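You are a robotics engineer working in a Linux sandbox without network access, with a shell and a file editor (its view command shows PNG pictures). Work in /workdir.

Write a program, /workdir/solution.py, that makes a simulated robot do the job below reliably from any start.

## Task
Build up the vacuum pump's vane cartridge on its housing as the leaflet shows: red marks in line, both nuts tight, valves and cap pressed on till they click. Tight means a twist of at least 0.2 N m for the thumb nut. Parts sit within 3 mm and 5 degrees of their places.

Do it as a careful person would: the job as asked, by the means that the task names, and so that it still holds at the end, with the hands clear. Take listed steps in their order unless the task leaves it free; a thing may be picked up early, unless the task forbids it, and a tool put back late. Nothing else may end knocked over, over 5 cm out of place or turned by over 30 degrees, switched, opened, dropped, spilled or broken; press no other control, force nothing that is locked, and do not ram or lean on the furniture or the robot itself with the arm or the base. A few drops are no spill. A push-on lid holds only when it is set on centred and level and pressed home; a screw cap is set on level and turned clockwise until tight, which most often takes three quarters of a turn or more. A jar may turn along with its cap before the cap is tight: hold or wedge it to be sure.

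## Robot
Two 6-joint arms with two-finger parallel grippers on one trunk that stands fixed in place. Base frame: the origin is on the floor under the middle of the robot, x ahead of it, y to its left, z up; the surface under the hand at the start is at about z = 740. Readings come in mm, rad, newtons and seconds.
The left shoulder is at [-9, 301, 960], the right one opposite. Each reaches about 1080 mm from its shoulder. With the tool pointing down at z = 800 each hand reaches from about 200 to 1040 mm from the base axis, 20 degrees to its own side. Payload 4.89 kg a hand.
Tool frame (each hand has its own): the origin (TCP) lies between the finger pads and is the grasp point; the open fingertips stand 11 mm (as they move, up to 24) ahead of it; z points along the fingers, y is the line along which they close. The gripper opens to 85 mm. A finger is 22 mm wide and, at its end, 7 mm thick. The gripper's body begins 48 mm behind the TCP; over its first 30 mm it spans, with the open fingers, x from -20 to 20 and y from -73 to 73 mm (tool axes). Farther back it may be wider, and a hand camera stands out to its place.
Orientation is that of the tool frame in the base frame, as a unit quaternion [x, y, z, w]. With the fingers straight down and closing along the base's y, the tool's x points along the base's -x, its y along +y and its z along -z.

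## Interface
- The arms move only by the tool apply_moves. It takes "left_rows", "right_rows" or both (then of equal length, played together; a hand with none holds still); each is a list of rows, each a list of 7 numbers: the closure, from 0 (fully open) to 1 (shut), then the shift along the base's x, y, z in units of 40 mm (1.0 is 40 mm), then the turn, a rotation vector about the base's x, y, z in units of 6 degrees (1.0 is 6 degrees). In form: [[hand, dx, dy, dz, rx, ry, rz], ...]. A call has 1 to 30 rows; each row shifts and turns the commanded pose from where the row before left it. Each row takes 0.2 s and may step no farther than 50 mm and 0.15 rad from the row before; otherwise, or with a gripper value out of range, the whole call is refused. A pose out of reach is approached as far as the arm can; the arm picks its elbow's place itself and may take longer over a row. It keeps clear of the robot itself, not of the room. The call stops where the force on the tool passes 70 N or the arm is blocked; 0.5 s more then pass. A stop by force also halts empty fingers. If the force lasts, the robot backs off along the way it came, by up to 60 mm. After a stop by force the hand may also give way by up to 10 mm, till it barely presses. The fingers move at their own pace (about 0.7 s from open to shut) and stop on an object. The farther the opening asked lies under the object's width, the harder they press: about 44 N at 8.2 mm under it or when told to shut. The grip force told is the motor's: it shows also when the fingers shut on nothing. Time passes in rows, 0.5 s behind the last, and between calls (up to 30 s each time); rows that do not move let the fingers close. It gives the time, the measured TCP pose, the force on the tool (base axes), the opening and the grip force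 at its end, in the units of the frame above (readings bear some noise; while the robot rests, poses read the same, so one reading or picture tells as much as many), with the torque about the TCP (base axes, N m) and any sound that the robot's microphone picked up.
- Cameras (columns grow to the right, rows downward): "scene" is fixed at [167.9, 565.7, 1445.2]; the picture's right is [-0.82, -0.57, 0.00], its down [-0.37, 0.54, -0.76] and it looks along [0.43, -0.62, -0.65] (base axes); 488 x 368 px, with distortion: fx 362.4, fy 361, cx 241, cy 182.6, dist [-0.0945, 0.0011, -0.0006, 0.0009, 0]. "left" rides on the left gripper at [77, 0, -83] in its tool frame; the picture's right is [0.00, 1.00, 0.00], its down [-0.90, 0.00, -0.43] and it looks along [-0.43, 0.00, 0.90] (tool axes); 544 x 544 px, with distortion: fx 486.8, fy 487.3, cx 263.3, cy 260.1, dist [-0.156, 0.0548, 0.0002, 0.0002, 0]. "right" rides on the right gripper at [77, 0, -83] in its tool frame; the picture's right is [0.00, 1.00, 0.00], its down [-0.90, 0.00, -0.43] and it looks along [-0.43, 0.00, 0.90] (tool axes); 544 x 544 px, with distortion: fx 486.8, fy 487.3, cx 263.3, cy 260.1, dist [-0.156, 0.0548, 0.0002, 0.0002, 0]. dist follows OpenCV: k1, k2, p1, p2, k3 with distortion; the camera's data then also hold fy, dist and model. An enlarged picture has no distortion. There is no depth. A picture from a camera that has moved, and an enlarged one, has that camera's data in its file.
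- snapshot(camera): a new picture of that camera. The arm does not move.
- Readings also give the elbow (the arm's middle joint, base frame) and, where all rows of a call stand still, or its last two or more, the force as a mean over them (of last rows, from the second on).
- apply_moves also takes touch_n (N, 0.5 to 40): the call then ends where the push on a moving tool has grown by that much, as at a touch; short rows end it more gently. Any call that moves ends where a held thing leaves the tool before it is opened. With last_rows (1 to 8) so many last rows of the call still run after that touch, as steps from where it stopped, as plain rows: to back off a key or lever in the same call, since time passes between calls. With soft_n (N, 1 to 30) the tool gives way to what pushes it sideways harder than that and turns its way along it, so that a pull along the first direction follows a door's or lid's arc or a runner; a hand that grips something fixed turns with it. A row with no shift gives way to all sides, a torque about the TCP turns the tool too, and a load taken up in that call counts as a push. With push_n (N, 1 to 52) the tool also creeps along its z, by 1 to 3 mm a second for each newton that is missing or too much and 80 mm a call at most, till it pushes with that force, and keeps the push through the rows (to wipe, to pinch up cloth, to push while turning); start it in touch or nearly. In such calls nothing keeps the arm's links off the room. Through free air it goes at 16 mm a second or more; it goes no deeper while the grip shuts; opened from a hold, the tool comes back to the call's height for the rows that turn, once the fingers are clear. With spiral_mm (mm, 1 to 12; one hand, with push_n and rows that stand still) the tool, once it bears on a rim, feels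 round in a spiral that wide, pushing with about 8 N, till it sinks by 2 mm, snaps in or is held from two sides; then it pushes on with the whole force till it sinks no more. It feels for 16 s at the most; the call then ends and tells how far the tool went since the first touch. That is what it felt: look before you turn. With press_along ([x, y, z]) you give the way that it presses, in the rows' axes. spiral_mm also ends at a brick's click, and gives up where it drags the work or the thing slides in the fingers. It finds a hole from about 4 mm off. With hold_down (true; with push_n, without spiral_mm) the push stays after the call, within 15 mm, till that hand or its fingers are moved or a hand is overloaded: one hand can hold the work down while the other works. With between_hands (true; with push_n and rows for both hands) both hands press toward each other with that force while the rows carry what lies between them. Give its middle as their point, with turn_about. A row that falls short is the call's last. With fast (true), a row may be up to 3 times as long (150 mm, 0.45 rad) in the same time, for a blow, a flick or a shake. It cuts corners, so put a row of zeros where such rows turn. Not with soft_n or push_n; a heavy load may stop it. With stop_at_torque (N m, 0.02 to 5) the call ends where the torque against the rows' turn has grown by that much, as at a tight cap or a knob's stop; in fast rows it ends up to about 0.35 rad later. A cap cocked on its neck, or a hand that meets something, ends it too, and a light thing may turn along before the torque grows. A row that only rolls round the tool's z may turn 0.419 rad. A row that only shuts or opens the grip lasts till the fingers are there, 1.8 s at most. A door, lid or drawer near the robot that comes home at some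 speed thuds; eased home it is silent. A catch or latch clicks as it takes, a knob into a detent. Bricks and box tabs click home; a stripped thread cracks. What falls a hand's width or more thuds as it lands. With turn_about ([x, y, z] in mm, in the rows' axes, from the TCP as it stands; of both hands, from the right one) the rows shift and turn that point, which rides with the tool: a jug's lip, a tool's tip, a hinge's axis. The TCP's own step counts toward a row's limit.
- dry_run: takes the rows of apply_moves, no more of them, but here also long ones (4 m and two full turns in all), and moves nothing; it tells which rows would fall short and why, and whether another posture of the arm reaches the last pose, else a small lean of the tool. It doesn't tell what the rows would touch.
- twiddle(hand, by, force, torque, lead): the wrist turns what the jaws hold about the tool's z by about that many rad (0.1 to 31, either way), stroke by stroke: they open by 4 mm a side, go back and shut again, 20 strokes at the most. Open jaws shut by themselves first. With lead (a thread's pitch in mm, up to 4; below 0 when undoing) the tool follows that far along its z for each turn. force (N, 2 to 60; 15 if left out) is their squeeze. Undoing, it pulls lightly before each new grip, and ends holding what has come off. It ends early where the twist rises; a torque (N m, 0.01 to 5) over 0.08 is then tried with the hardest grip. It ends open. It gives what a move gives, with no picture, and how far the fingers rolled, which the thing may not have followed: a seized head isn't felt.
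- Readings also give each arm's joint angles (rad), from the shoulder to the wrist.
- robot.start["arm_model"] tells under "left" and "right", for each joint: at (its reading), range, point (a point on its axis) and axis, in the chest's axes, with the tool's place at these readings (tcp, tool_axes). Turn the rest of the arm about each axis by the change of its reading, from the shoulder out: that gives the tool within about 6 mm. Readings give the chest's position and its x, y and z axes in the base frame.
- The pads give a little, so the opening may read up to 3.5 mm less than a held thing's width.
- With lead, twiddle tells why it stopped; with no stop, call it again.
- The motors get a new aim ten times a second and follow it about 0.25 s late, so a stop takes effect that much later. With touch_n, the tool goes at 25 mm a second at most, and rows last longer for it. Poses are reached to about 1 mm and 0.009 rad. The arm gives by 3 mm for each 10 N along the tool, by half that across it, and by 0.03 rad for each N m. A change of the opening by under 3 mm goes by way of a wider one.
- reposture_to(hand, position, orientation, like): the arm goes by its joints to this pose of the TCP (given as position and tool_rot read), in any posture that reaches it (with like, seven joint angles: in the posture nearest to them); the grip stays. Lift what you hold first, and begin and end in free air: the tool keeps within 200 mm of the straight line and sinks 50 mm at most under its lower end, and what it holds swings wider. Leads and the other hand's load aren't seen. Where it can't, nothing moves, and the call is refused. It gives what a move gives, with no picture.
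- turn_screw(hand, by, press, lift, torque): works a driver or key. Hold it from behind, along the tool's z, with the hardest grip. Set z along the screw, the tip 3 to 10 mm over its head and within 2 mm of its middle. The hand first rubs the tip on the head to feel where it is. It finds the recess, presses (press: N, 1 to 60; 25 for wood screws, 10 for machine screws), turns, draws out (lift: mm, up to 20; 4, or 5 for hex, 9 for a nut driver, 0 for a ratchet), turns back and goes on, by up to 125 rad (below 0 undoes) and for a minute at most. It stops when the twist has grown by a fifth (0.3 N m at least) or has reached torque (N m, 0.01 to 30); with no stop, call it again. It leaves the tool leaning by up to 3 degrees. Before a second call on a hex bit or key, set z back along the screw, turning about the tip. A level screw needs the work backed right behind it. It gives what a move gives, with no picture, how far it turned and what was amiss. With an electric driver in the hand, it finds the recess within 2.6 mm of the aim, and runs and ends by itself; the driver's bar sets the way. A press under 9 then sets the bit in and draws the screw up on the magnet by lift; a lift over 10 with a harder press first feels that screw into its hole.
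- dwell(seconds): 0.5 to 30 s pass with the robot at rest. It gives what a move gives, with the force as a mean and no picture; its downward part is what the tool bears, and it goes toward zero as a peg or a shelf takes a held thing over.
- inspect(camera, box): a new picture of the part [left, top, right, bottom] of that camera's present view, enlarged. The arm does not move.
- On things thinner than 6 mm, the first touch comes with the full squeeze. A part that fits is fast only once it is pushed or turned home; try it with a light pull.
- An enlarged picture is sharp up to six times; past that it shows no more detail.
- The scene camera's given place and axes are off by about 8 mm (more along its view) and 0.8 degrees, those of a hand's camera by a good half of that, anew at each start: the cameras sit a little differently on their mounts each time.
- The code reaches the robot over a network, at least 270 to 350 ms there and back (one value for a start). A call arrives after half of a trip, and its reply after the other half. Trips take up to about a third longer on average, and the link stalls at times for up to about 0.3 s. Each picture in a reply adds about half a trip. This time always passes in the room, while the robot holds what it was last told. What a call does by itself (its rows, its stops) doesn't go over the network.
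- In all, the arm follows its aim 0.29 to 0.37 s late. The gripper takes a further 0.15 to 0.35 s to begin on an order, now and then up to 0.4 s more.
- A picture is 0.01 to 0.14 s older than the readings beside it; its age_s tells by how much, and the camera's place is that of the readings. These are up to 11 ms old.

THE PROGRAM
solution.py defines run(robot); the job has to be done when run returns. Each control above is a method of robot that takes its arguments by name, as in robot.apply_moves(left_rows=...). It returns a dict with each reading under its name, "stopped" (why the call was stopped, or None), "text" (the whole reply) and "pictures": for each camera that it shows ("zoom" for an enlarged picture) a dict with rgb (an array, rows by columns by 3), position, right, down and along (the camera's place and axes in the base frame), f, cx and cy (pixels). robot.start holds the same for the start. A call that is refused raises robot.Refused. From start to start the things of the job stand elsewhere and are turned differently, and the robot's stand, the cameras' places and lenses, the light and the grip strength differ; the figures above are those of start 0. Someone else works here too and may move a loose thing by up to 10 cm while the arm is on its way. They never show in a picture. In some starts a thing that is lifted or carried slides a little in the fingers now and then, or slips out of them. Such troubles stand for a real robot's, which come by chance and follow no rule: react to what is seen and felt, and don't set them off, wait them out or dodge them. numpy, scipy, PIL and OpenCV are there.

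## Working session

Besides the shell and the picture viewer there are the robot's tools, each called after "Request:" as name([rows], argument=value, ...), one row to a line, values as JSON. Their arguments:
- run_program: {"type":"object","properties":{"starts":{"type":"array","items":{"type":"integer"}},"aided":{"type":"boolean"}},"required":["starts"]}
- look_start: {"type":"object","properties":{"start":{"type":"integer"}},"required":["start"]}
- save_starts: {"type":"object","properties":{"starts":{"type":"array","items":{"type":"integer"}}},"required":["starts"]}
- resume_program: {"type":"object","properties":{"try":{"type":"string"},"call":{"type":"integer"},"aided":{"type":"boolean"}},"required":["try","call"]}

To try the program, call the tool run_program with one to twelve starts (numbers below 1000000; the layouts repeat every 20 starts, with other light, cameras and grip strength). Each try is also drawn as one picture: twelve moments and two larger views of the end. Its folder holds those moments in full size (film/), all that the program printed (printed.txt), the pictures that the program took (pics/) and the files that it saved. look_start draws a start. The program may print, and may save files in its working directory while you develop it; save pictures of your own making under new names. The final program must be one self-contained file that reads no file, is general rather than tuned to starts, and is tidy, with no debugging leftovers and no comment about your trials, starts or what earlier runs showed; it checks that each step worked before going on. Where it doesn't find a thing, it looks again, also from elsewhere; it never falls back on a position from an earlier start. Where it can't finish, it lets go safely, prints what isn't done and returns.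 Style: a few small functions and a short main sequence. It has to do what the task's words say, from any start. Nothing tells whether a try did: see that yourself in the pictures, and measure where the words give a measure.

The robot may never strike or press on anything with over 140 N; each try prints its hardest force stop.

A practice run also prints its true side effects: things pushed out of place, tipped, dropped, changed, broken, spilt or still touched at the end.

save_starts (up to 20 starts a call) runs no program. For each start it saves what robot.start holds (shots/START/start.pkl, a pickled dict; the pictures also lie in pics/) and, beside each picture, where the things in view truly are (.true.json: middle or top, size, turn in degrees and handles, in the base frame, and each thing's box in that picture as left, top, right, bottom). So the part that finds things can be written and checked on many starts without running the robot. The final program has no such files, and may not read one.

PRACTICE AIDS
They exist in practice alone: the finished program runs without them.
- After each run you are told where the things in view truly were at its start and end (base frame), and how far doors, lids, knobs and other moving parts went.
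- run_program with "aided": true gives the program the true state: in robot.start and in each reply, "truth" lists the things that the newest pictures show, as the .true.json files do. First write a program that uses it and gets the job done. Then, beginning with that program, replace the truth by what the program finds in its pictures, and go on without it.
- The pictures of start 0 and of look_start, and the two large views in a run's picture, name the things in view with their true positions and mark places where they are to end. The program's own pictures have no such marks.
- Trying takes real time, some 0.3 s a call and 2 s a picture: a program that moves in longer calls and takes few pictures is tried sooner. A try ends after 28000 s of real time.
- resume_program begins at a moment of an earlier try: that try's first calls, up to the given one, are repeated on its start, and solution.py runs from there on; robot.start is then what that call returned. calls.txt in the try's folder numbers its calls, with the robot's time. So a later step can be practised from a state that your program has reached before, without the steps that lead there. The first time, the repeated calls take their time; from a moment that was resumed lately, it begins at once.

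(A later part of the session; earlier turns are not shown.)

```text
truly, at the start (base frame, mm): shaft seal middle [623.0, -274.0, 744.0], turned -107.0 degrees; tall rotor middle [684.0, 23.0, 752.0], turned 159.0 degrees; tall stator middle [450.0, 91.0, 752.0], turned -20.0 degrees; tall vane middle [728.0, -256.0, 764.0], turned -90.0 degrees; tall vane middle [728.0, -292.0, 764.0], turned -90.0 degrees; short rotor middle [684.0, 111.0, 748.0], turned -88.0 degrees; short stator middle [584.0, 36.0, 748.0], turned -172.0 degrees; short vane middle [618.0, -326.0, 748.0], turned -69.0 degrees; short vane middle [757.0, -466.0, 748.0], turned -28.0 degrees; middle plate middle [719.0, 269.0, 745.0], turned 175.0 degrees; end cover middle [615.0, -73.0, 749.0], turned -32.0 degrees; dowel pin middle [764.0, -274.0, 794.0], turned -90.0 degrees; spacer collar middle [445.0, -237.0, 745.0], turned -68.0 degrees; dowel pin middle [764.0, -346.0, 794.0], turned -90.0 degrees; spacer collar middle [564.0, -300.0, 745.0], turned 145.0 degrees; thumb nut middle [446.0, -337.0, 747.0], turned -142.0 degrees
truly, at the end (base frame, mm): shaft seal middle [623.0, -274.0, 744.0], turned -107.0 degrees; tall rotor middle [684.0, 23.0, 752.0], turned 159.0 degrees; tall stator middle [450.0, 91.0, 752.0], turned -20.0 degrees; tall vane middle [728.0, -256.0, 764.0], turned -90.0 degrees; tall vane middle [728.0, -292.0, 764.0], turned -90.0 degrees; short rotor middle [684.0, 111.0, 748.0], turned -88.0 degrees; short stator middle [584.0, 36.0, 748.0], turned -172.0 degrees; short vane middle [618.0, -326.0, 748.0], turned -69.0 degrees; short vane middle [757.0, -466.0, 748.0], turned -28.0 degrees; middle plate middle [718.0, 179.0, 745.0], turned -164.0 degrees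; end cover middle [615.0, -73.0, 749.0], turned -32.0 degrees; dowel pin middle [746.0, -189.0, 751.0], turned -154.0 degrees; spacer collar middle [445.0, -237.0, 745.0], turned -68.0 degrees; dowel pin middle [764.0, -346.0, 794.0], turned -90.0 degrees; spacer collar middle [564.0, -300.0, 745.0], turned 145.0 degrees; thumb nut middle [446.0, -337.0, 747.0], turned -142.0 degrees
8s search dowel pin [((2.5, 2.5, 2.5, 84.0), array([ 764., -345.,  752.]), 0.5)] [v145] T:[([746.0, -189.0, 751.0], 78), ([764.0, -346.0, 794.0], 0)]
c295 848s search dowel pin [((2.5, 2.5, 2.5, 84.0), array([ 764., -345.,  752.]), 0.5)] [v146] T:[([746.0, -189.0, 751.0], 78), ([764.0, -346.0, 794.0], 0)]
c297 854s search dowel pin [((2.5, 2.5, 2.5, 84.0), array([ 764., -345.,  752.]), 0.5)] [v147] T:[([746.0, -189.0, 751.0], 78), ([764.0, -346.0, 794.0], 0)]
c298 854s search dowel pin [((2.5, 2.5, 2.5, 84.0), array([ 764., -345.,  752.]), 0.5)] [v148] T:[([746.0, -189.0, 751.0], 78), ([764.0, -346.0, 794.0], 0)]
c300 860s search dowel pin [((2.5, 2.5, 2.5, 84.0), array([ 764., -345.,  752.]), 0.5)] [v149] T:[([746.0, -189.0, 751.0], 78), ([764.0, -346.0, 794.0], 0)]
c301 860s search dowel pin [((2.5, 2.5, 2.5, 84.0), array([ 764., -345.,  752.]), 0.5)] [v150] T:[([746.0, -189.0, 751.0], 78), ([764.0, -346.0, 794.0], 0)]
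c302 860s search dowel pin [((42.0, 2.5, 0.5, 5.0), array([ 713., -168.,  752.]), 0.57), ((2.5, 2.5, 2.5, 84.0), array([ 764., -345.,  752.]), 0.5)] [v151] T:[([746.0, -189.0, 751.0], 78), ([764.0, -346.0, 794.0], 0)]
c305 890s plan (42.0, 2.5, 0.5, 5.0) [ 712.65 -167.99  751.8 ] 0.06 right None None 
there is no room to take the dowel pin
c307 902s RESULT dowel pin TIMEOUT 760 [([746.0, -189.0, 751.0], 78), ([764.0, -346.0, 794.0], 0)] 
c308 905s cpu 538.58 
............................................................................................................................................................................................................................................................................................................................................................................................................................................................................................................................................................................................................................................................................................................................................................................................................................................................................................................................................................................................................................................................................................................................................
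```

```bash
cd /workdir; pkill -f 'free -m'; awk '/Mem/{print $3}' /tmp/mem.log | sort -n | tail -2; for d in runs/014_*; do echo "== $d"; grep -hE "RESULT|Error" $d/printed.txt | cut -c1-170; done
```

```text
2425
2459
== runs/014_start41
c210 478s RESULT bearing cap MISSING 397 [] 
c230 517s RESULT tall stator OK 38 [([625.0, 96.0, 752.0], 0)] 
c251 563s RESULT tall rotor OK 45 [([704.0, 102.0, 752.0], 0)] 
c462 1028s RESULT tall vane NOTFOUND 465 [([739.0, -151.0, 742.0], 90), ([728.0, -242.0, 764.0], 0)] 
== runs/014_start42
c79 189s RESULT bearing cap OK 100 [] 
c202 627s RESULT dowel pin TIMEOUT 437 [([769.0, -162.0, 742.0], 90), ([764.0, -296.0, 794.0], 0)] 
c325 1060s RESULT dowel pin TIMEOUT 432 [([769.0, -162.0, 742.0], 90), ([734.0, -167.0, 754.0], 106)] 
== runs/014_start44
c166 382s RESULT short vane FAILED 293 [([591.0, -194.0, 742.0], 90), ([667.0, -4.0, 748.0], 0)] 
c187 427s RESULT short rotor OK 45 [([781.0, 119.0, 748.0], 0)] 
c351 808s RESULT bearing cap MISSING 381 [] 
c387 892s RESULT middle plate OK 84 [([703.0, 136.0, 745.0], 0)] 
c420 968s RESULT spacer collar OK 75 [([756.0, -355.0, 745.0], 0), ([693.0, -271.0, 745.0], 0)] 
== runs/014_start46
c67 156s RESULT tall stator OK 70 [([558.0, 169.0, 752.0], 180)] 
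c87 190s RESULT bearing cap OK 34 [] 
c106 221s RESULT shaft seal OK 31 [([669.0, -236.0, 744.0], 0)] 
c139 293s RESULT short vane OK 72 [([556.0, -74.0, 748.0], 0)] 
c214 478s RESULT thumb nut OK 184 [([605.0, -287.0, 747.0], 0), ([492.0, -150.0, 747.0], 0)] 
c375 1043s RESULT dowel pin NOTFOUND 565 [([684.0, -247.0, 752.0], 104), ([764.0, -295.0, 794.0], 2)] 
== runs/014_start47
c67 154s RESULT middle plate OK 63 [([681.0, 160.0, 745.0], 0)] 
c107 235s RESULT tall vane OK 80 [([728.0, -241.0, 746.0], 90), ([728.0, -342.0, 764.0], 0)] 
c154 348s RESULT tall stator OK 113 [([429.0, 78.0, 752.0], 0)] 
c175 386s RESULT short vane OK 38 [([812.0, -291.0, 748.0], 0)] 
c356 953s RESULT dowel pin TIMEOUT 567 [([691.0, -265.0, 742.0], 90), ([764.0, -396.0, 794.0], 0)] 
== runs/014_start50
c65 170s RESULT exhaust valve NOTFOUND 87 [([896.0, -299.0, 746.0], 0)] 
c85 207s RESULT tall rotor OK 37 [([700.0, 55.0, 752.0], 0)] 
c105 245s RESULT short rotor OK 38 [([693.0, 253.0, 748.0], 0)] 
c210 484s RESULT tall vane NOTFOUND 239 [([729.0, -168.0, 744.0], 90), ([728.0, -242.0, 764.0], 0)] 
c229 516s RESULT bearing cap OK 31 [] 
c248 547s RESULT spacer collar OK 31 [([592.0, -277.0, 745.0], 0), ([662.0, -71.0, 745.0], 0)] 
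c375 986s RESULT dowel pin NOTFOUND 438 [([786.0, -169.0, 742.0], 90), ([764.0, -296.0, 794.0], 0)] 
== runs/014_start52
c68 151s RESULT short rotor OK 67 [([713.0, 79.0, 748.0], 0)] 
c91 192s RESULT tall stator OK 40 [([702.0, -91.0, 752.0], 0)] 
c193 511s RESULT dowel pin NOTFOUND 319 [([821.0, -148.0, 751.0], 82)] 
c257 638s RESULT tall vane OK 126 [([750.0, -248.0, 746.0], 90), ([828.0, -242.0, 764.0], 0)] 
c276 672s RESULT bearing cap OK 34 [([707.0, -10.0, 746.0], 180)] 
c431 998s RESULT tall vane OK 326 [([750.0, -248.0, 746.0], 90), ([682.0, -274.0, 742.0], 90)] 
== runs/014_start53
c69 155s RESULT shaft seal OK 71 [([630.0, -57.0, 744.0], 0)] 
c92 203s RESULT short rotor OK 48 [([688.0, 211.0, 748.0], 0)] 
c226 721s RESULT dowel pin TIMEOUT 517 [([741.0, -144.0, 750.0], 79)] 
c310 904s RESULT tall vane OK 182 [([717.0, -173.0, 745.0], 75), ([728.0, -242.0, 764.0], 0)] 
== runs/014_start55
c70 159s RESULT short rotor OK 77 [([503.0, 165.0, 748.0], 0)] 
c140 345s RESULT exhaust valve OK 186 [] 
c193 480s RESULT short vane OK 135 [([588.0, -153.0, 742.0], 90), ([902.0, -367.0, 748.0], 0)] 
c300 739s RESULT tall vane OK 259 [([911.0, -151.0, 742.0], 90), ([828.0, -242.0, 764.0], 0)] 
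c320 780s RESULT short vane OK 41 [([588.0, -153.0, 742.0], 90), ([902.0, -367.0, 748.0], 0)] 
c339 815s RESULT bearing cap OK 34 [] 
c489 1299s RESULT dowel pin NOTFOUND 484 [([836.0, -145.0, 750.0], 79), ([864.0, -296.0, 794.0], 0)] 
== runs/014_start58
c167 487s RESULT dowel pin NOTFOUND 400 [([623.0, -312.0, 742.0], 90), ([764.0, -346.0, 794.0], 0)] 
c363 1102s RESULT dowel pin MISSING 614 [([623.0, -312.0, 742.0], 90), ([800.0, -329.0, 742.0], 90)] 
== runs/014_start59
c68 141s RESULT middle plate OK 64 [([718.0, 179.0, 745.0], 0)] 
c307 902s RESULT dowel pin TIMEOUT 760 [([746.0, -189.0, 751.0], 78), ([764.0, -346.0, 794.0], 0)] 
```

```bash
cd /workdir && cat > dev/log.sh <<'E'
#!/bin/sh
# dev/log.sh RUN START FROMCALL TOCALL : compact log, repeated search lines folded
awk -v a=$3 -v b=$4 '{ if ($1 ~ /^c[0-9]+$/) n=substr($1,2)+0; if (n>=a && n<=b) { if ($3=="search") { k=$0; sub(/^c[0-9]+ [0-9]+s /,"",k); sub(/\[v[0-9]+\].*/,"",k); if (k==last) next; last=k } else last=""; print } }' runs/$1_start$2/printed.txt | sed -e 's/array//g; s/np.float64//g; s/  */ /g' | cut -c1-${5:-210}
E
chmod +x dev/log.sh; dev/log.sh 014 41 30 210; echo; dev/log.sh 014 41 251 300 | head -20; echo; dev/log.sh 014 44 30 166
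```

```text
c48 80s left housing [715.94 -59.85 779.84] -89.92 0.75 
c48 80s parts [('dowel pin', 763, -224, 1.0), ('dowel pin', 763, -296, 1.0), ('exhaust valve', 637, 6, 0.91), ('tall vane', 727, -206, 0.9), ('tall vane', 727, -242, 0.9), ('tall rotor', 697, 191, 0.87), ('shor
c48 80s == step 0 shaft seal 
c48 80s == TEST bearing cap 
c51 118s plan (12.15, 12.15, 12.15, 12) [565.61 7.69 739.87] -0.00 right plain direct 
c53 125s look bearing cap 12 right [565.61 7.69 739.87] [0.44 0.09 0. ] 0.80 [v1]
c56 131s gripped 24.30 room 6.00 grip [ 0. 0. 27.94] 0 37.30 slip [ 0.71 -1.28 -0.51] 
c57 134s ! apply_moves [('heard', 'thud')] 
c57 134s DROPPED bearing cap 6 [718.6 -60.1 907.4] 
c61 139s search bearing cap [] [v2] T:[]
c81 190s search bearing cap [((12.15, 12.15, 12.15, 12), ([ 700., -208., 740.]), 0.5)] [v15] T:[]
c84 195s plan (12.15, 12.15, 12.15, 12) [ 700.03 -208.27 739.87] -0.00 right plain direct 
c86 201s look bearing cap 12 right [ 700.03 -208.27 739.87] [ 2.73 -1.8 0. ] 0.36 [v16]
the bearing cap is not where it seemed to be
c90 207s search bearing cap [] [v17] T:[]
c110 254s search bearing cap [((12.15, 12.15, 12.15, 12), ([ 700., -208., 740.]), 0.51)] [v30] T:[]
c113 259s plan (12.15, 12.15, 12.15, 12) [ 700.05 -208.22 739.87] -0.00 right plain direct 
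c115 267s look bearing cap 12 right [ 700.05 -208.22 739.87] [ 2.99 -1.16 0. ] 0.27 [v31]
the bearing cap is not where it seemed to be
c119 273s search bearing cap [] [v32] T:[]
c210 478s RESULT bearing cap MISSING 397 [] 
c210 478s == step 0 shaft seal 
c210 478s == TEST tall stator 

c251 563s RESULT tall rotor OK 45 [([704.0, 102.0, 752.0], 0)] 
c251 563s == step 0 shaft seal 
c251 563s == TEST tall vane 
c253 569s plan (6.25, 1.95, 0.5, 23.6) [ 727.69 -206.32 751.87] -90.07 right plain direct 
c255 573s look tall vane 23.60 right [ 727.69 -206.32 751.87] [0.21 0.84 0. ] 0.82 [v97]
c260 581s gripped 4.00 room 2.21 grip [ 4. -0. 35.61] 0 11.90 slip [-0.53 -0.55 0.31] 
c261 584s ! apply_moves [('heard', 'thud')] 
c261 584s DROPPED tall vane 4 [716.1 -42. 916.7] 
c265 591s search tall vane [((6.25, 1.95, 0.5, 23.6), ([ 728., -242., 752.]), 0.9)] [v98] T:[([739.0, -151.0, 742.0], 90), ([728.0, -242.0, 764.0], 0)]
c299 660s search tall vane [((6.25, 1.95, 0.5, 23.6), ([ 728., -242., 752.]), 0.9), ((6.25, 1.95, 0.5, 23.6), ([ 738., -154., 740.]), 0.47)] [v123] T:[([739.0, -151.0, 742.0], 90), ([728.0, -242.0, 764.0], 0)]

c48 88s left housing [816.61 -59.78 780.14] -90.00 0.74 
c48 88s parts [('dowel pin', 863, -223, 1.0), ('dowel pin', 863, -295, 1.0), ('tall vane', 827, -205, 0.9), ('tall vane', 827, -241, 0.9), ('bearing cap', 679, -169, 0.89), ('short stator', 578, 74, 0.85), ('sh
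c48 88s == step 0 shaft seal 
c48 88s == TEST short vane 
c51 127s plan (6.25, 1.95, 0.5, 15.6) [ 765.56 -126. 739.73] 139.77 right plain ((135.0), (-225.0)) 
c53 136s look short vane 15.60 right [ 765.56 -126. 739.73] [-0.5 0.97 0. ] 0.73 [v1]
c59 146s gripped 13.10 room 1.75 grip [-6. 0. 31.3] 0 20.50 slip [ 0.53 -0.01 -0.23] 
c61 149s in hand 13.10 [-0.75 0.1 -0.14] [-0.05 -3.07 0.17] 0.84 [3.49 0.07 1.36] [ 0.07 17.71 -0.17] 0.74 [v2]
c63 156s lowered 0.10 
c67 163s plan (6.25, 1.95, 0.5, 15.6) [ 590.92 -194.48 739.73] 99.95 right plain direct 
c69 168s look short vane 15.60 right [ 590.92 -194.48 739.73] [-0.01 -0.9 0. ] 0.87 [v3]
c72 173s gripped 3.90 room 6.00 grip [-5. -0. 31.11] 0 16.90 slip [ 0.07 -0.04 0.16] 
c73 176s ! apply_moves [('heard', 'thud')] 
c73 176s DROPPED short vane 4 [ 687.3 -125.6 912.8] 
c77 183s search short vane [((6.25, 1.95, 0.5, 15.6), ([667., -4., 740.]), 0.55), ((7.8, 1.95, 0.5, 12.5), ([ 602., -189., 740.]), 0.52)] [v4] T:[([603.0, -187.0, 742.0], 90), ([667.0, -4.0, 748.0], 0)]
c80 188s plan (7.8, 1.95, 0.5, 12.5) [ 602.42 -188.87 739.73] 12.29 right turn ((135.0), (-225.0)) 
c82 195s look short vane 12.50 right [ 602.42 -188.87 739.73] [-2.45 -2.61 0. ] 0.33 [v5]
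the short vane is not where it seemed to be
c86 202s search short vane [((6.25, 1.95, 0.5, 15.6), ([667., -4., 740.]), 0.5)] [v6] T:[([603.0, -187.0, 742.0], 90), ([667.0, -4.0, 748.0], 0)]
c92 219s search short vane [((6.25, 1.95, 0.5, 15.6), ([668., -4., 740.]), 0.79)] [v10] T:[([667.0, -4.0, 748.0], 0)]
c95 231s search short vane [((6.25, 1.95, 0.5, 15.6), ([668., -4., 740.]), 0.67)] [v12] T:[([667.0, -4.0, 748.0], 0)]
c96 231s search short vane [((7.8, 1.95, 0.5, 12.5), ([780., -34., 752.]), 0.71), ((6.25, 1.95, 0.5, 15.6), ([668., -4., 740.]), 0.67)] [v13] T:[([667.0, -4.0, 748.0], 0)]
c99 245s plan (7.8, 1.95, 0.5, 12.5) [780.15 -33.75 751.73] -0.87 right None None 
there is no room to take the short vane
c103 257s search short vane [((6.25, 1.95, 0.5, 15.6), ([667., -4., 740.]), 0.65)] [v14] T:[([603.0, -187.0, 742.0], 90), ([667.0, -4.0, 748.0], 0)]
c106 265s search short vane [((6.25, 1.95, 0.5, 15.6), ([667., -4., 740.]), 0.65), ((6.25, 1.95, 0.5, 15.6), ([ 602., -186., 740.]), 0.47)] [v16] T:[([603.0, -187.0, 742.0], 90), ([667.0, -4.0, 748.0], 0)]
c109 272s plan (7.8, 6.25, 0.5, 3.9) [ 604.12 -186.33 739.73] 9.71 right plain ((135.0), (-225.0)) 
c111 280s look short vane 3.90 right [ 604.12 -186.33 739.73] [-0.83 0.29 0. ] 0.59 [v17]
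c114 286s gripped 12.70 room 6.00 grip [ 0. 0. 25.4] 0 25.50 slip [ 0.04 0.02 -1.43] 
c116 291s in hand 12.70 [ 0.05 0.1 -0.03] [ 0.02 -0.12 -0.06] 0.73 [ 0.25 0.1 -0.1 ] [ 0. -8.83 -0.09] 0.77 [v18]
c118 297s lowered -0.13 
c123 304s plan (7.8, 6.25, 0.5, 3.9) [ 590.92 -194.48 739.73] 89.95 right plain ((135.0), (-225.0)) 
c125 310s look short vane 3.90 right [ 590.92 -194.48 739.73] [-0.09 0.81 0. ] 0.58 [v19]
c128 316s gripped 13.30 room 6.00 grip [ 0. 0. 25.4] 0 25.50 slip [-0.26 0.26 -1.33] 
c129 317s lowered -0.53 
c134 324s plan (7.8, 6.25, 0.5, 3.9) [ 591.07 -193.64 739.73] 88.54 right plain ((135.0), (-225.0)) 
c136 330s look short vane 3.90 right [ 591.07 -193.64 739.73] [-0.15 -0.02 0. ] 0.53 [v20]
c139 335s gripped 13.10 room 6.00 grip [ 0. 0. 25.4] 0 25.50 slip [ 0.53 0.62 -1.13] 
c140 337s lowered -0.33 
c145 343s plan (7.8, 6.25, 0.5, 3.9) [ 591.43 -193.66 739.73] 85.87 right plain ((135.0), (-225.0)) 
c147 349s look short vane 3.90 right [ 591.43 -193.66 739.73] [-0.04 0.3 0. ] 0.60 [v21]
c150 354s gripped 12.80 room 6.00 grip [ 0. 0. 25.4] 0 25.50 slip [ 0.48 0.66 -1.33] 
c151 356s lowered -0.43 
c156 363s plan (7.8, 6.25, 0.5, 3.9) [ 592.06 -193.41 739.73] 84.41 right plain ((135.0), (-225.0)) 
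c158 369s look short vane 3.90 right [ 592.06 -193.41 739.73] [-0.07 -0.23 0. ] 0.60 [v22]
c161 375s gripped 13.20 room 6.00 grip [ 0. 0. 25.4] 0 25.50 slip [-0.66 -0.41 -1.33] 
c162 376s lowered -0.53 
c166 382s RESULT short vane FAILED 293 [([591.0, -194.0, 742.0], 90), ([667.0, -4.0, 748.0], 0)] 
c166 382s == step 0 shaft seal 
c166 382s == TEST short rotor 
```

```bash
cd /workdir && cat dev/mont.py; python3 dev/mont.py 3 544 runs/014_start41/v00{2,3,4}.jpg runs/014_start41/v01{5,6}.jpg runs/014_start41/v098.jpg
```

```text
import sys,glob,cv2,numpy as np
def mont(ims,cols=3,size=None,out='/tmp/a.png',labels=None):
    size=size or ims[0].shape[1]
    rows=(len(ims)+cols-1)//cols
    W=np.zeros((rows*size,cols*size,3),np.uint8)
    for i,im in enumerate(ims):
        k=size/max(im.shape[:2]); im=cv2.resize(im,None,fx=k,fy=k,interpolation=cv2.INTER_AREA)[:size,:size].copy()
        if labels: cv2.putText(im,str(labels[i]),(3,14),0,.45,(0,255,255),1)
        W[(i//cols)*size:(i//cols)*size+im.shape[0],(i%cols)*size:(i%cols)*size+im.shape[1]]=im
    cv2.imwrite(out,W)
if __name__=='__main__':
    cols,size=int(sys.argv[1]),int(sys.argv[2])
    f=sys.argv[3:]
    mont([cv2.imread(x) for x in f],cols,size,labels=[x.split('/')[-1][:-4] for x in f])
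```

View /tmp/a.png

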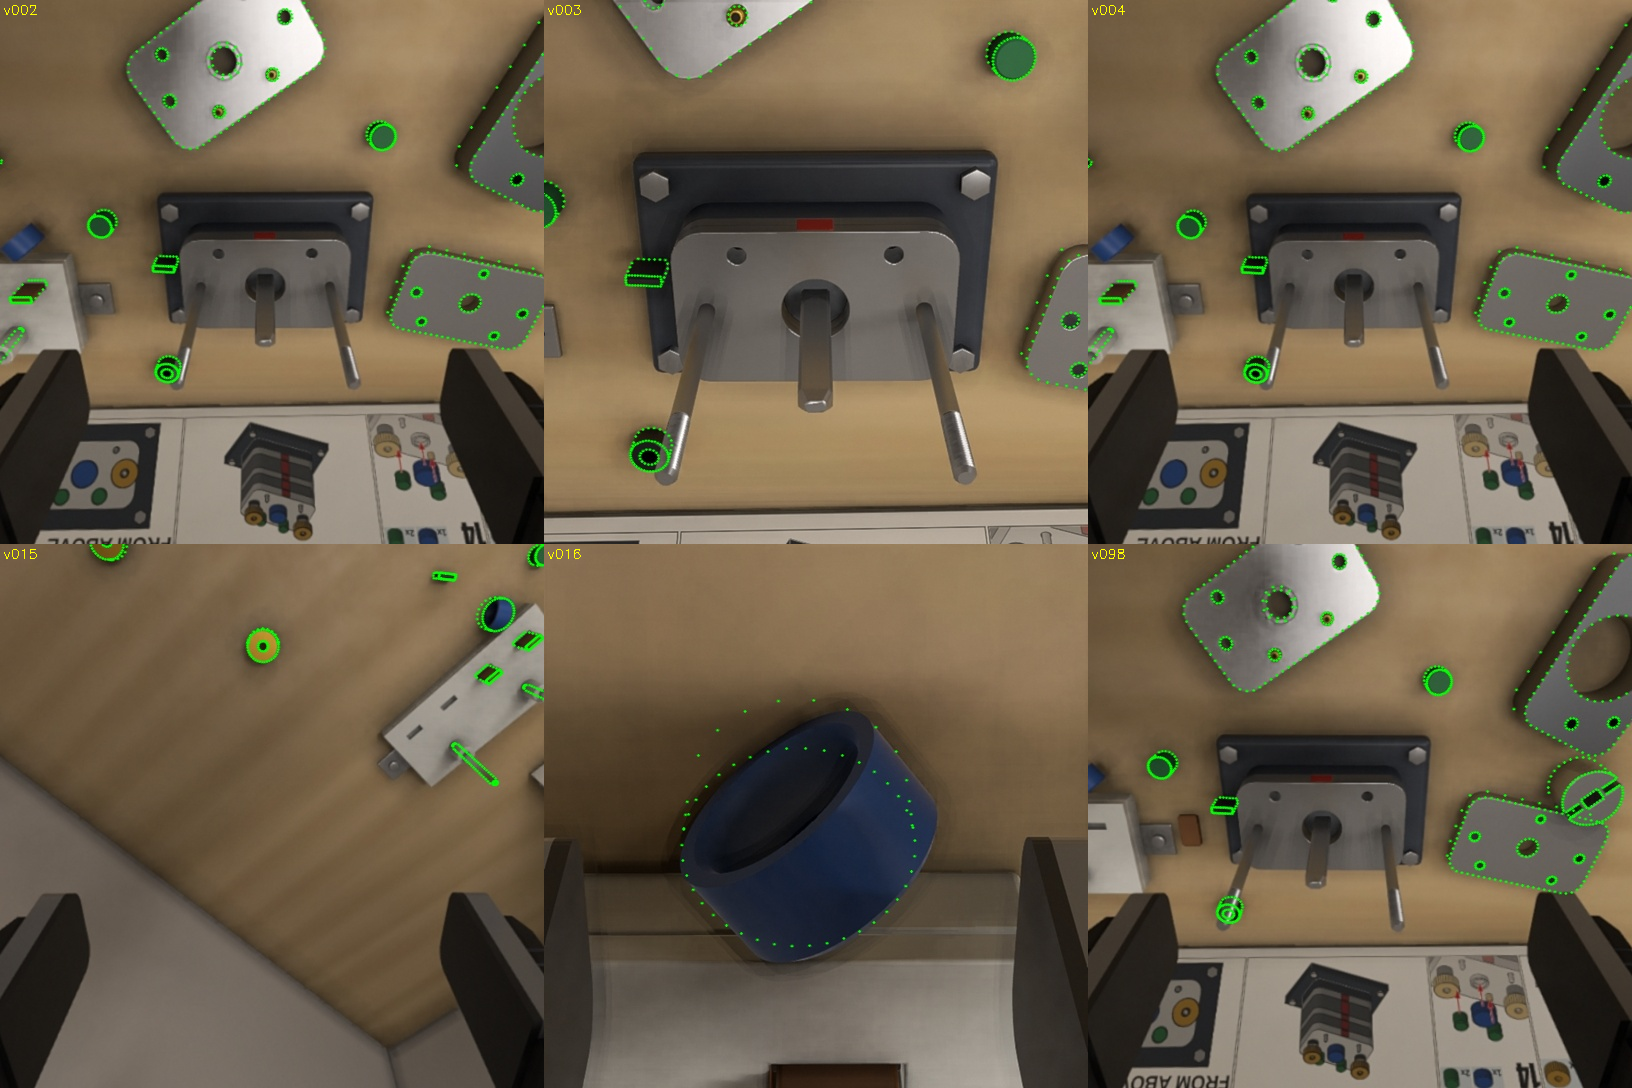

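```bash
cd /workdir && for d in runs/014_*; do awk -v d=${d#runs/014_start} '/DROPPED/{n=$0; sub(/.*DROPPED /,"",n); w=1; next} w&&$3=="search"{ match($0,/\[v[0-9]+\].*/); print d, n, substr($0,RSTART); w=0}' $d/printed.txt; done | sed 's/  */ /g; s/\.0//g' | cut -c1-150
```

```text
41 bearing cap 6 [718.6 -60.1 907.4] [v2] T:[]
41 tall stator 4 [643.8 63.8 908.2] [v92] T:[([625, 96, 752], 0)]
41 tall rotor 6 [711.9 14.4 914.1] [v95] T:[([704, 102, 752], 0)]
41 tall vane 4 [716.1 -42. 916.7] [v98] T:[([739, -151, 742], 90), ([728, -242, 764], 0)]
42 bearing cap 6 [ 639. -157.1 907.3] [v2] T:[]
42 dowel pin 5 [696.3 -33.4 981.3] [v12] T:[([769, -162, 742], 90), ([764, -296, 794], 0)]
42 dowel pin 5 [ 714.2 -107.8 980.6] [v76] T:[([769, -162, 742], 90), ([734, -167, 754], 106)]
44 short vane 4 [ 687.3 -125.6 912.8] [v4] T:[([603, -187, 742], 90), ([667, -4, 748], 0)]
44 short rotor 5 [798. 36.9 907.8] [v24] T:[([781, 119, 748], 0)]
44 bearing cap 6 [815.5 -58.7 909.2] [v27] T:[]
44 middle plate 5 [757.4 44.2 906. ] [v117] T:[([703, 136, 745], 0)]
44 spacer collar 5 [ 758.2 -143.3 907.5] [v122] T:[([756, -355, 745], 0), ([693, -271, 745], 0)]
46 tall stator 3 [520.8 176.9 908.5] [v2] T:[([558, 169, 752], 180)]
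46 bearing cap 4 [ 617.1 -185.4 907.6] [v5] T:[]
46 shaft seal 5 [ 692.9 -148.5 907.1] [v8] T:[([669, -236, 744], 0)]
46 short vane 4 [602.9 -87.7 911.3] [v13] T:[([574, -212, 742], 90), ([556, -74, 748], 0)]
46 thumb nut 3 [ 677.3 -287.3 910. ] [v16] T:[([605, -287, 747], 0)]
46 dowel pin 3 [ 723. -110.8 978.9] [v26] T:[([684, -247, 752], 104), ([764, -295, 794], 2)]
47 middle plate 3 [686.9 120.8 905.7] [v2] T:[([681, 160, 745], 0)]
47 tall vane 4 [ 716.7 -140. 916.4] [v5] T:[([728, -241, 746], 90), ([728, -342, 764], 0)]
47 tall stator 6 [ 698.2 -161.4 907.4] [v20] T:[([637, -174, 752], 0)]
47 short vane 3 [ 762.9 -290.6 910.8] [v27] T:[([812, -291, 748], 0)]
47 dowel pin 4 [ 710.8 -174.4 979.4] [v30] T:[([691, -265, 742], 90), ([764, -396, 794], 0)]
50 tall rotor 6 [704.9 24.9 915.3] [v3] T:[([700, 55, 752], 0)]
50 short rotor 5 [704.3 177.9 908.8] [v6] T:[([693, 253, 748], 0)]
50 tall vane 6 [715.4 -42.5 917. ] [v9] T:[([729, -168, 744], 90), ([728, -242, 764], 0)]
50 bearing cap 6 [702.6 -99.9 907.1] [v69] T:[]
50 spacer collar 6 [ 644.2 -169.6 907. ] [v72] T:[([592, -277, 745], 0), ([662, -71, 745], 0)]
50 dowel pin 4 [708.5 -72. 982.1] [v75] T:[([786, -169, 742], 90), ([764, -296, 794], 0)]
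52 short rotor 6 [751. 29. 908.9] [v2] T:[([713, 79, 748], 0)]
52 tall stator 6 [818.2 -58.1 908.4] [v5] T:[([702, -91, 752], 0)]
52 dowel pin 6 [797.6 -32.1 982.4] [v10] T:[([821, -148, 751], 82)]
52 tall vane 5 [815.9 -44.5 915.1] [v69] T:[([750, -248, 746], 90), ([828, -242, 764], 0)]
52 bearing cap 6 [815.8 -61.2 908.6] [v105] T:[]
52 tall vane 4 [819. -80.4 916.7] [v108] T:[([750, -248, 746], 90), ([682, -274, 742], 90)]
53 shaft seal 6 [717.2 -59.8 906.6] [v2] T:[([630, -57, 744], 0)]
53 short rotor 6 [700. 73.1 907.8] [v5] T:[([688, 211, 748], 0)]
53 dowel pin 5 [698.6 -32.2 981.4] [v8] T:[([741, -144, 750], 79)]
53 tall vane 3 [719.4 -82.4 916.9] [v84] T:[([722, -174, 746], 67), ([728, -242, 764], 0)]
55 short rotor 3 [589.1 77.4 907.4] [v2] T:[([503, 165, 748], 0)]
55 exhaust valve 5 [ 814.7 -100.5 912.4] [v12] T:[([905, -123, 747], 90)]
55 short vane 3 [ 582.1 -155.3 910.5] [v25] T:[([588, -153, 742], 90), ([902, -367, 748], 0)]
55 tall vane 6 [816.1 -42.1 919.9] [v38] T:[([828, -206, 764], 0), ([828, -242, 764], 0)]
55 short vane 6 [ 854.7 -324.9 911.9] [v91] T:[([588, -153, 742], 90), ([902, -367, 748], 0)]
55 bearing cap 5 [ 765.4 -185.7 909.8] [v94] T:[]
55 dowel pin 5 [792.7 -34.8 977.3] [v97] T:[([864, -224, 794], 0), ([864, -296, 794], 0)]
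58 dowel pin 3 [ 721.7 -159.7 979.5] [v2] T:[([623, -312, 742], 90), ([764, -346, 794], 0)]
58 dowel pin 3 [ 734.1 -233.7 980.4] [v77] T:[([623, -312, 742], 90), ([800, -329, 742], 90)]
59 middle plate 5 [721. 143.7 905.2] [v2] T:[([718, 179, 745], 0)]
59 dowel pin 4 [ 708.6 -121.3 980.9] [v5] T:[([746, -189, 751], 78), ([764, -346, 794], 0)]
```

```bash
cd /workdir && python3 dev/mont.py 4 420 runs/014_start42/v012.jpg runs/014_start42/v076.jpg runs/014_start46/v026.jpg runs/014_start47/v030.jpg runs/014_start50/v075.jpg runs/014_start52/v010.jpg runs/014_start53/v008.jpg runs/014_start55/v097.jpg runs/014_start58/v002.jpg runs/014_start58/v077.jpg runs/014_start59/v005.jpg runs/014_start44/v027.jpg
```

```text
(no output)
```

View /tmp/a.png

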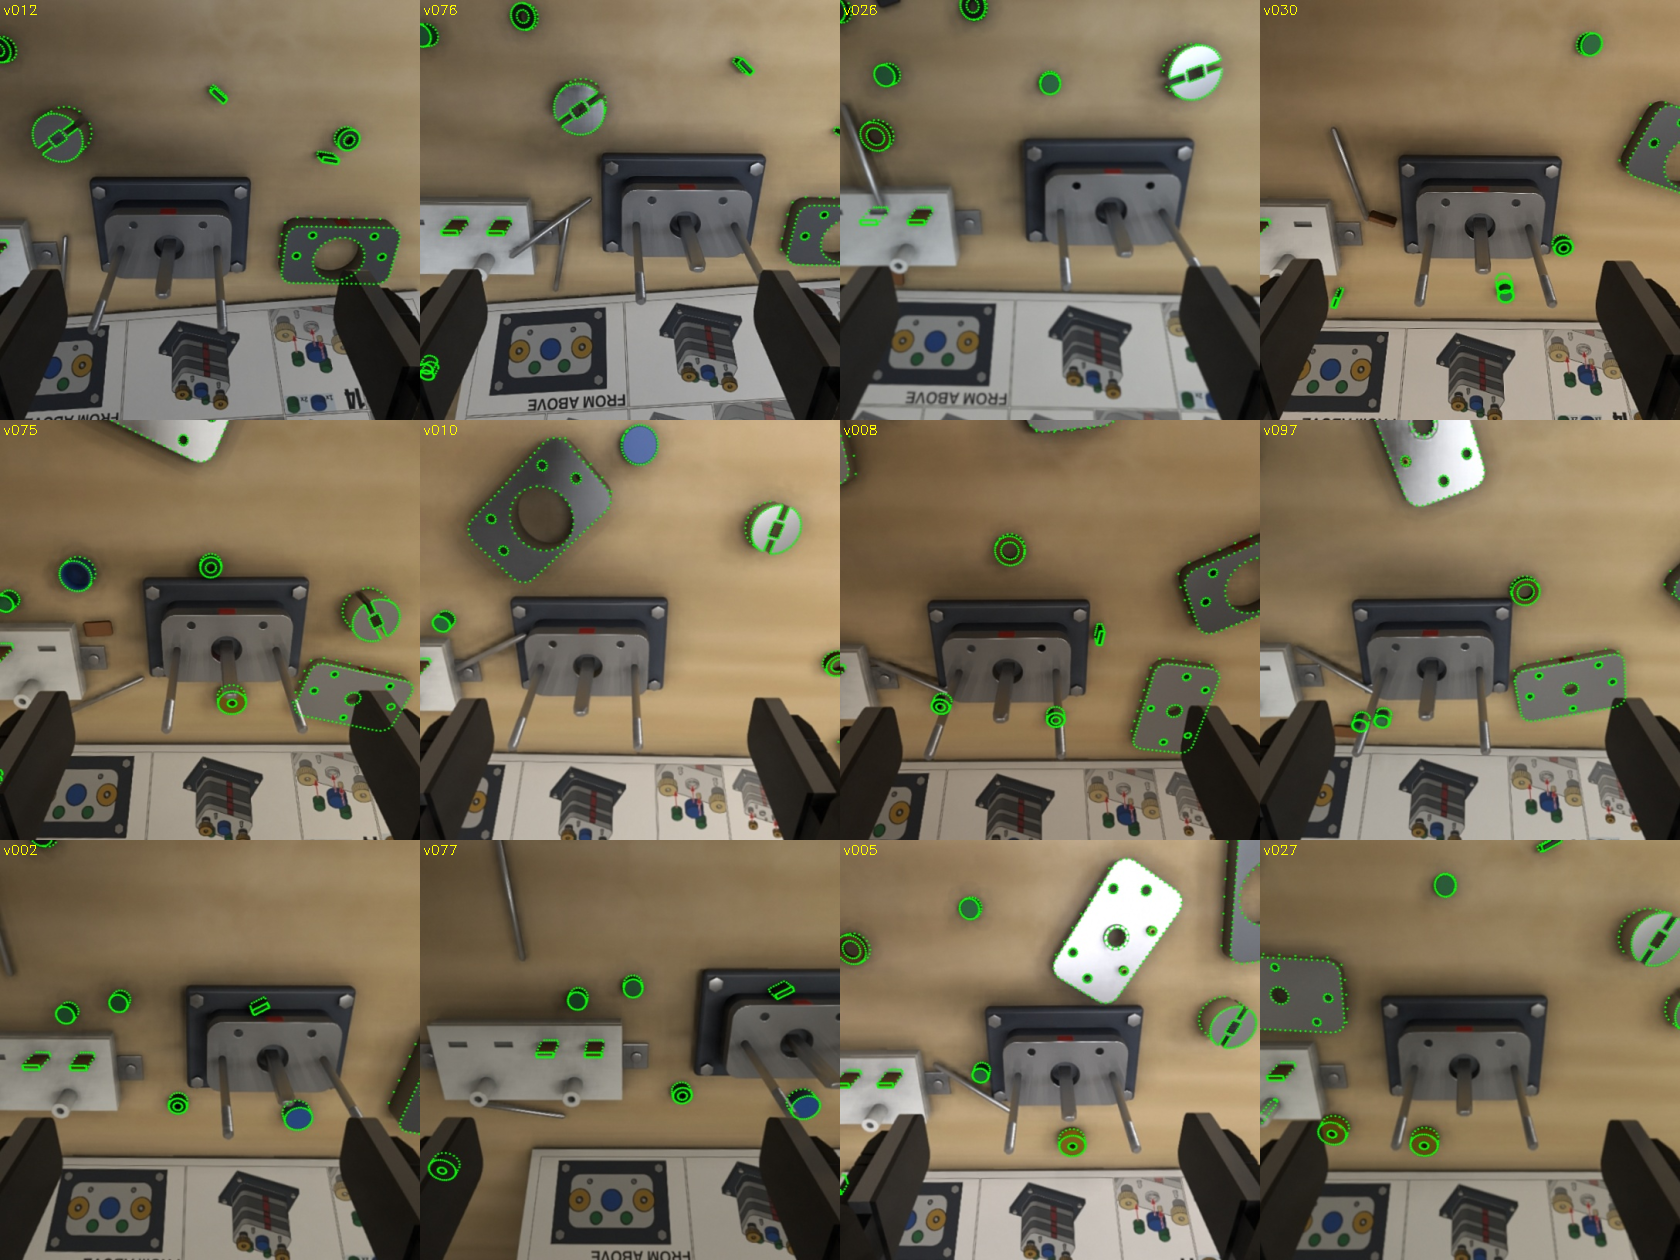

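```bash
cd /workdir && for d in runs/01[0-4]_*; do echo "$d picks $(grep -c gripped $d/printed.txt) left: $(grep -c 'left the fingers' $d/printed.txt) slid: $(grep -c SLID $d/printed.txt)"; done; grep -B2 -A2 'left the fingers' runs/01[34]_*/printed.txt | sed -e 's/array//g; s/np.float64//g; s/  */ /g; s/printed.txt//' | cut -c1-230
```

```text
runs/010_start0 picks 20 left: 0 slid: 0
runs/010_start16 picks 20 left: 0 slid: 0
runs/011_start16 picks 0 left: 0 slid: 0
runs/012_start0 picks 0 left: 0 slid: 0
runs/013_start21 picks 0 left: 0 slid: 0
runs/013_start22 picks 0 left: 0 slid: 0
runs/013_start23 picks 27 left: 1 slid: 0
runs/013_start24 picks 0 left: 0 slid: 0
runs/013_start25 picks 0 left: 0 slid: 0
runs/013_start26 picks 0 left: 0 slid: 0
runs/013_start27 picks 21 left: 0 slid: 0
runs/013_start29 picks 0 left: 0 slid: 0
runs/013_start30 picks 0 left: 0 slid: 0
runs/013_start32 picks 23 left: 3 slid: 0
runs/013_start33 picks 0 left: 0 slid: 0
runs/013_start35 picks 0 left: 0 slid: 0
runs/014_start41 picks 4 left: 0 slid: 0
runs/014_start42 picks 3 left: 0 slid: 0
runs/014_start44 picks 13 left: 0 slid: 0
runs/014_start46 picks 10 left: 0 slid: 0
runs/014_start47 picks 7 left: 0 slid: 0
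runs/014_start50 picks 7 left: 0 slid: 0
runs/014_start52 picks 6 left: 0 slid: 0
runs/014_start53 picks 4 left: 0 slid: 0
runs/014_start55 picks 9 left: 0 slid: 0
runs/014_start58 picks 2 left: 0 slid: 0
runs/014_start59 picks 2 left: 0 slid: 0
runs/013_start23/-c117 285s gripped 4.00 room 1.93 grip [ 4. -0. 35.61] 0 16.90 slip [-0.96 0.19 -0.05] 
runs/013_start23/-c118 289s ! apply_moves stopped in row 11 (right hand): the held thing left the tool; the commanded pose is now the measured one [('heard', 'thud')] 
runs/013_start23/:the tall vane has left the fingers
runs/013_start23/-c118 289s recover [714. -42.4 918. ] 0.00 
runs/013_start23/-c122 299s check tall vane False [-0.15 0.08 -0.04] -0.09 0.65 [v11] T:[([725.0, -147.0, 746.0], 90), ([728.0, -242.0, 764.0], 0)]
--
runs/013_start32/-c173 473s gripped 35.90 room 6.00 grip [ 0. -0. 26.93] 0 48.40 slip [ 0.06 1.09 -0.11] 
runs/013_start32/-c174 476s ! apply_moves stopped in row 9 (right hand): the held thing left the tool; the commanded pose is now the measured one [] 
runs/013_start32/:the short rotor has left the fingers
runs/013_start32/-c174 476s recover [717. 72.9 907.7] 25.30 
runs/013_start32/-c178 484s search short rotor [((17.7, 17.7, 17.7, 15.8), ([713., 80., 739.]), 0.8)] [v20] T:[([713.0, 81.0, 748.0], 0)]
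--
runs/013_start32/-c205 563s gripped 57.90 room 6.00 grip [ 0. -0. 22.68] 0 71.00 slip [ 0.72 0.68 -0.78] 
runs/013_start32/-c206 567s ! apply_moves stopped in row 10 (left hand): the held thing left the tool; the commanded pose is now the measured one [('heard', 'thud')] 
runs/013_start32/:the short stator has left the fingers
runs/013_start32/-c206 567s recover [694.4 179.3 907.7] 48.20 
runs/013_start32/-c210 576s search short stator [((48.0, 29.0, 11.0, 16.0), ([649., 257., 739.]), 0.89)] [v25] T:[([648.0, 257.0, 748.0], 0)]
--
runs/013_start32/-c259 731s gripped 4.20 room 6.00 grip [-5. -0. 31.11] 0 16.90 slip [ 0.55 -0.38 0.61] 
runs/013_start32/-c260 734s ! apply_moves stopped in row 9 (right hand): the held thing left the tool; the commanded pose is now the measured one [] 
runs/013_start32/:the short vane has left the fingers
runs/013_start32/-c260 734s recover [778.3 -59.8 914.4] 0.10 
runs/013_start32/-c264 744s check short vane False [0.72 0.2 0.49] -0.31 0.66 [v35] T:[([678.0, -223.0, 742.0], 90), ([943.0, -333.0, 748.0], 0)]
```

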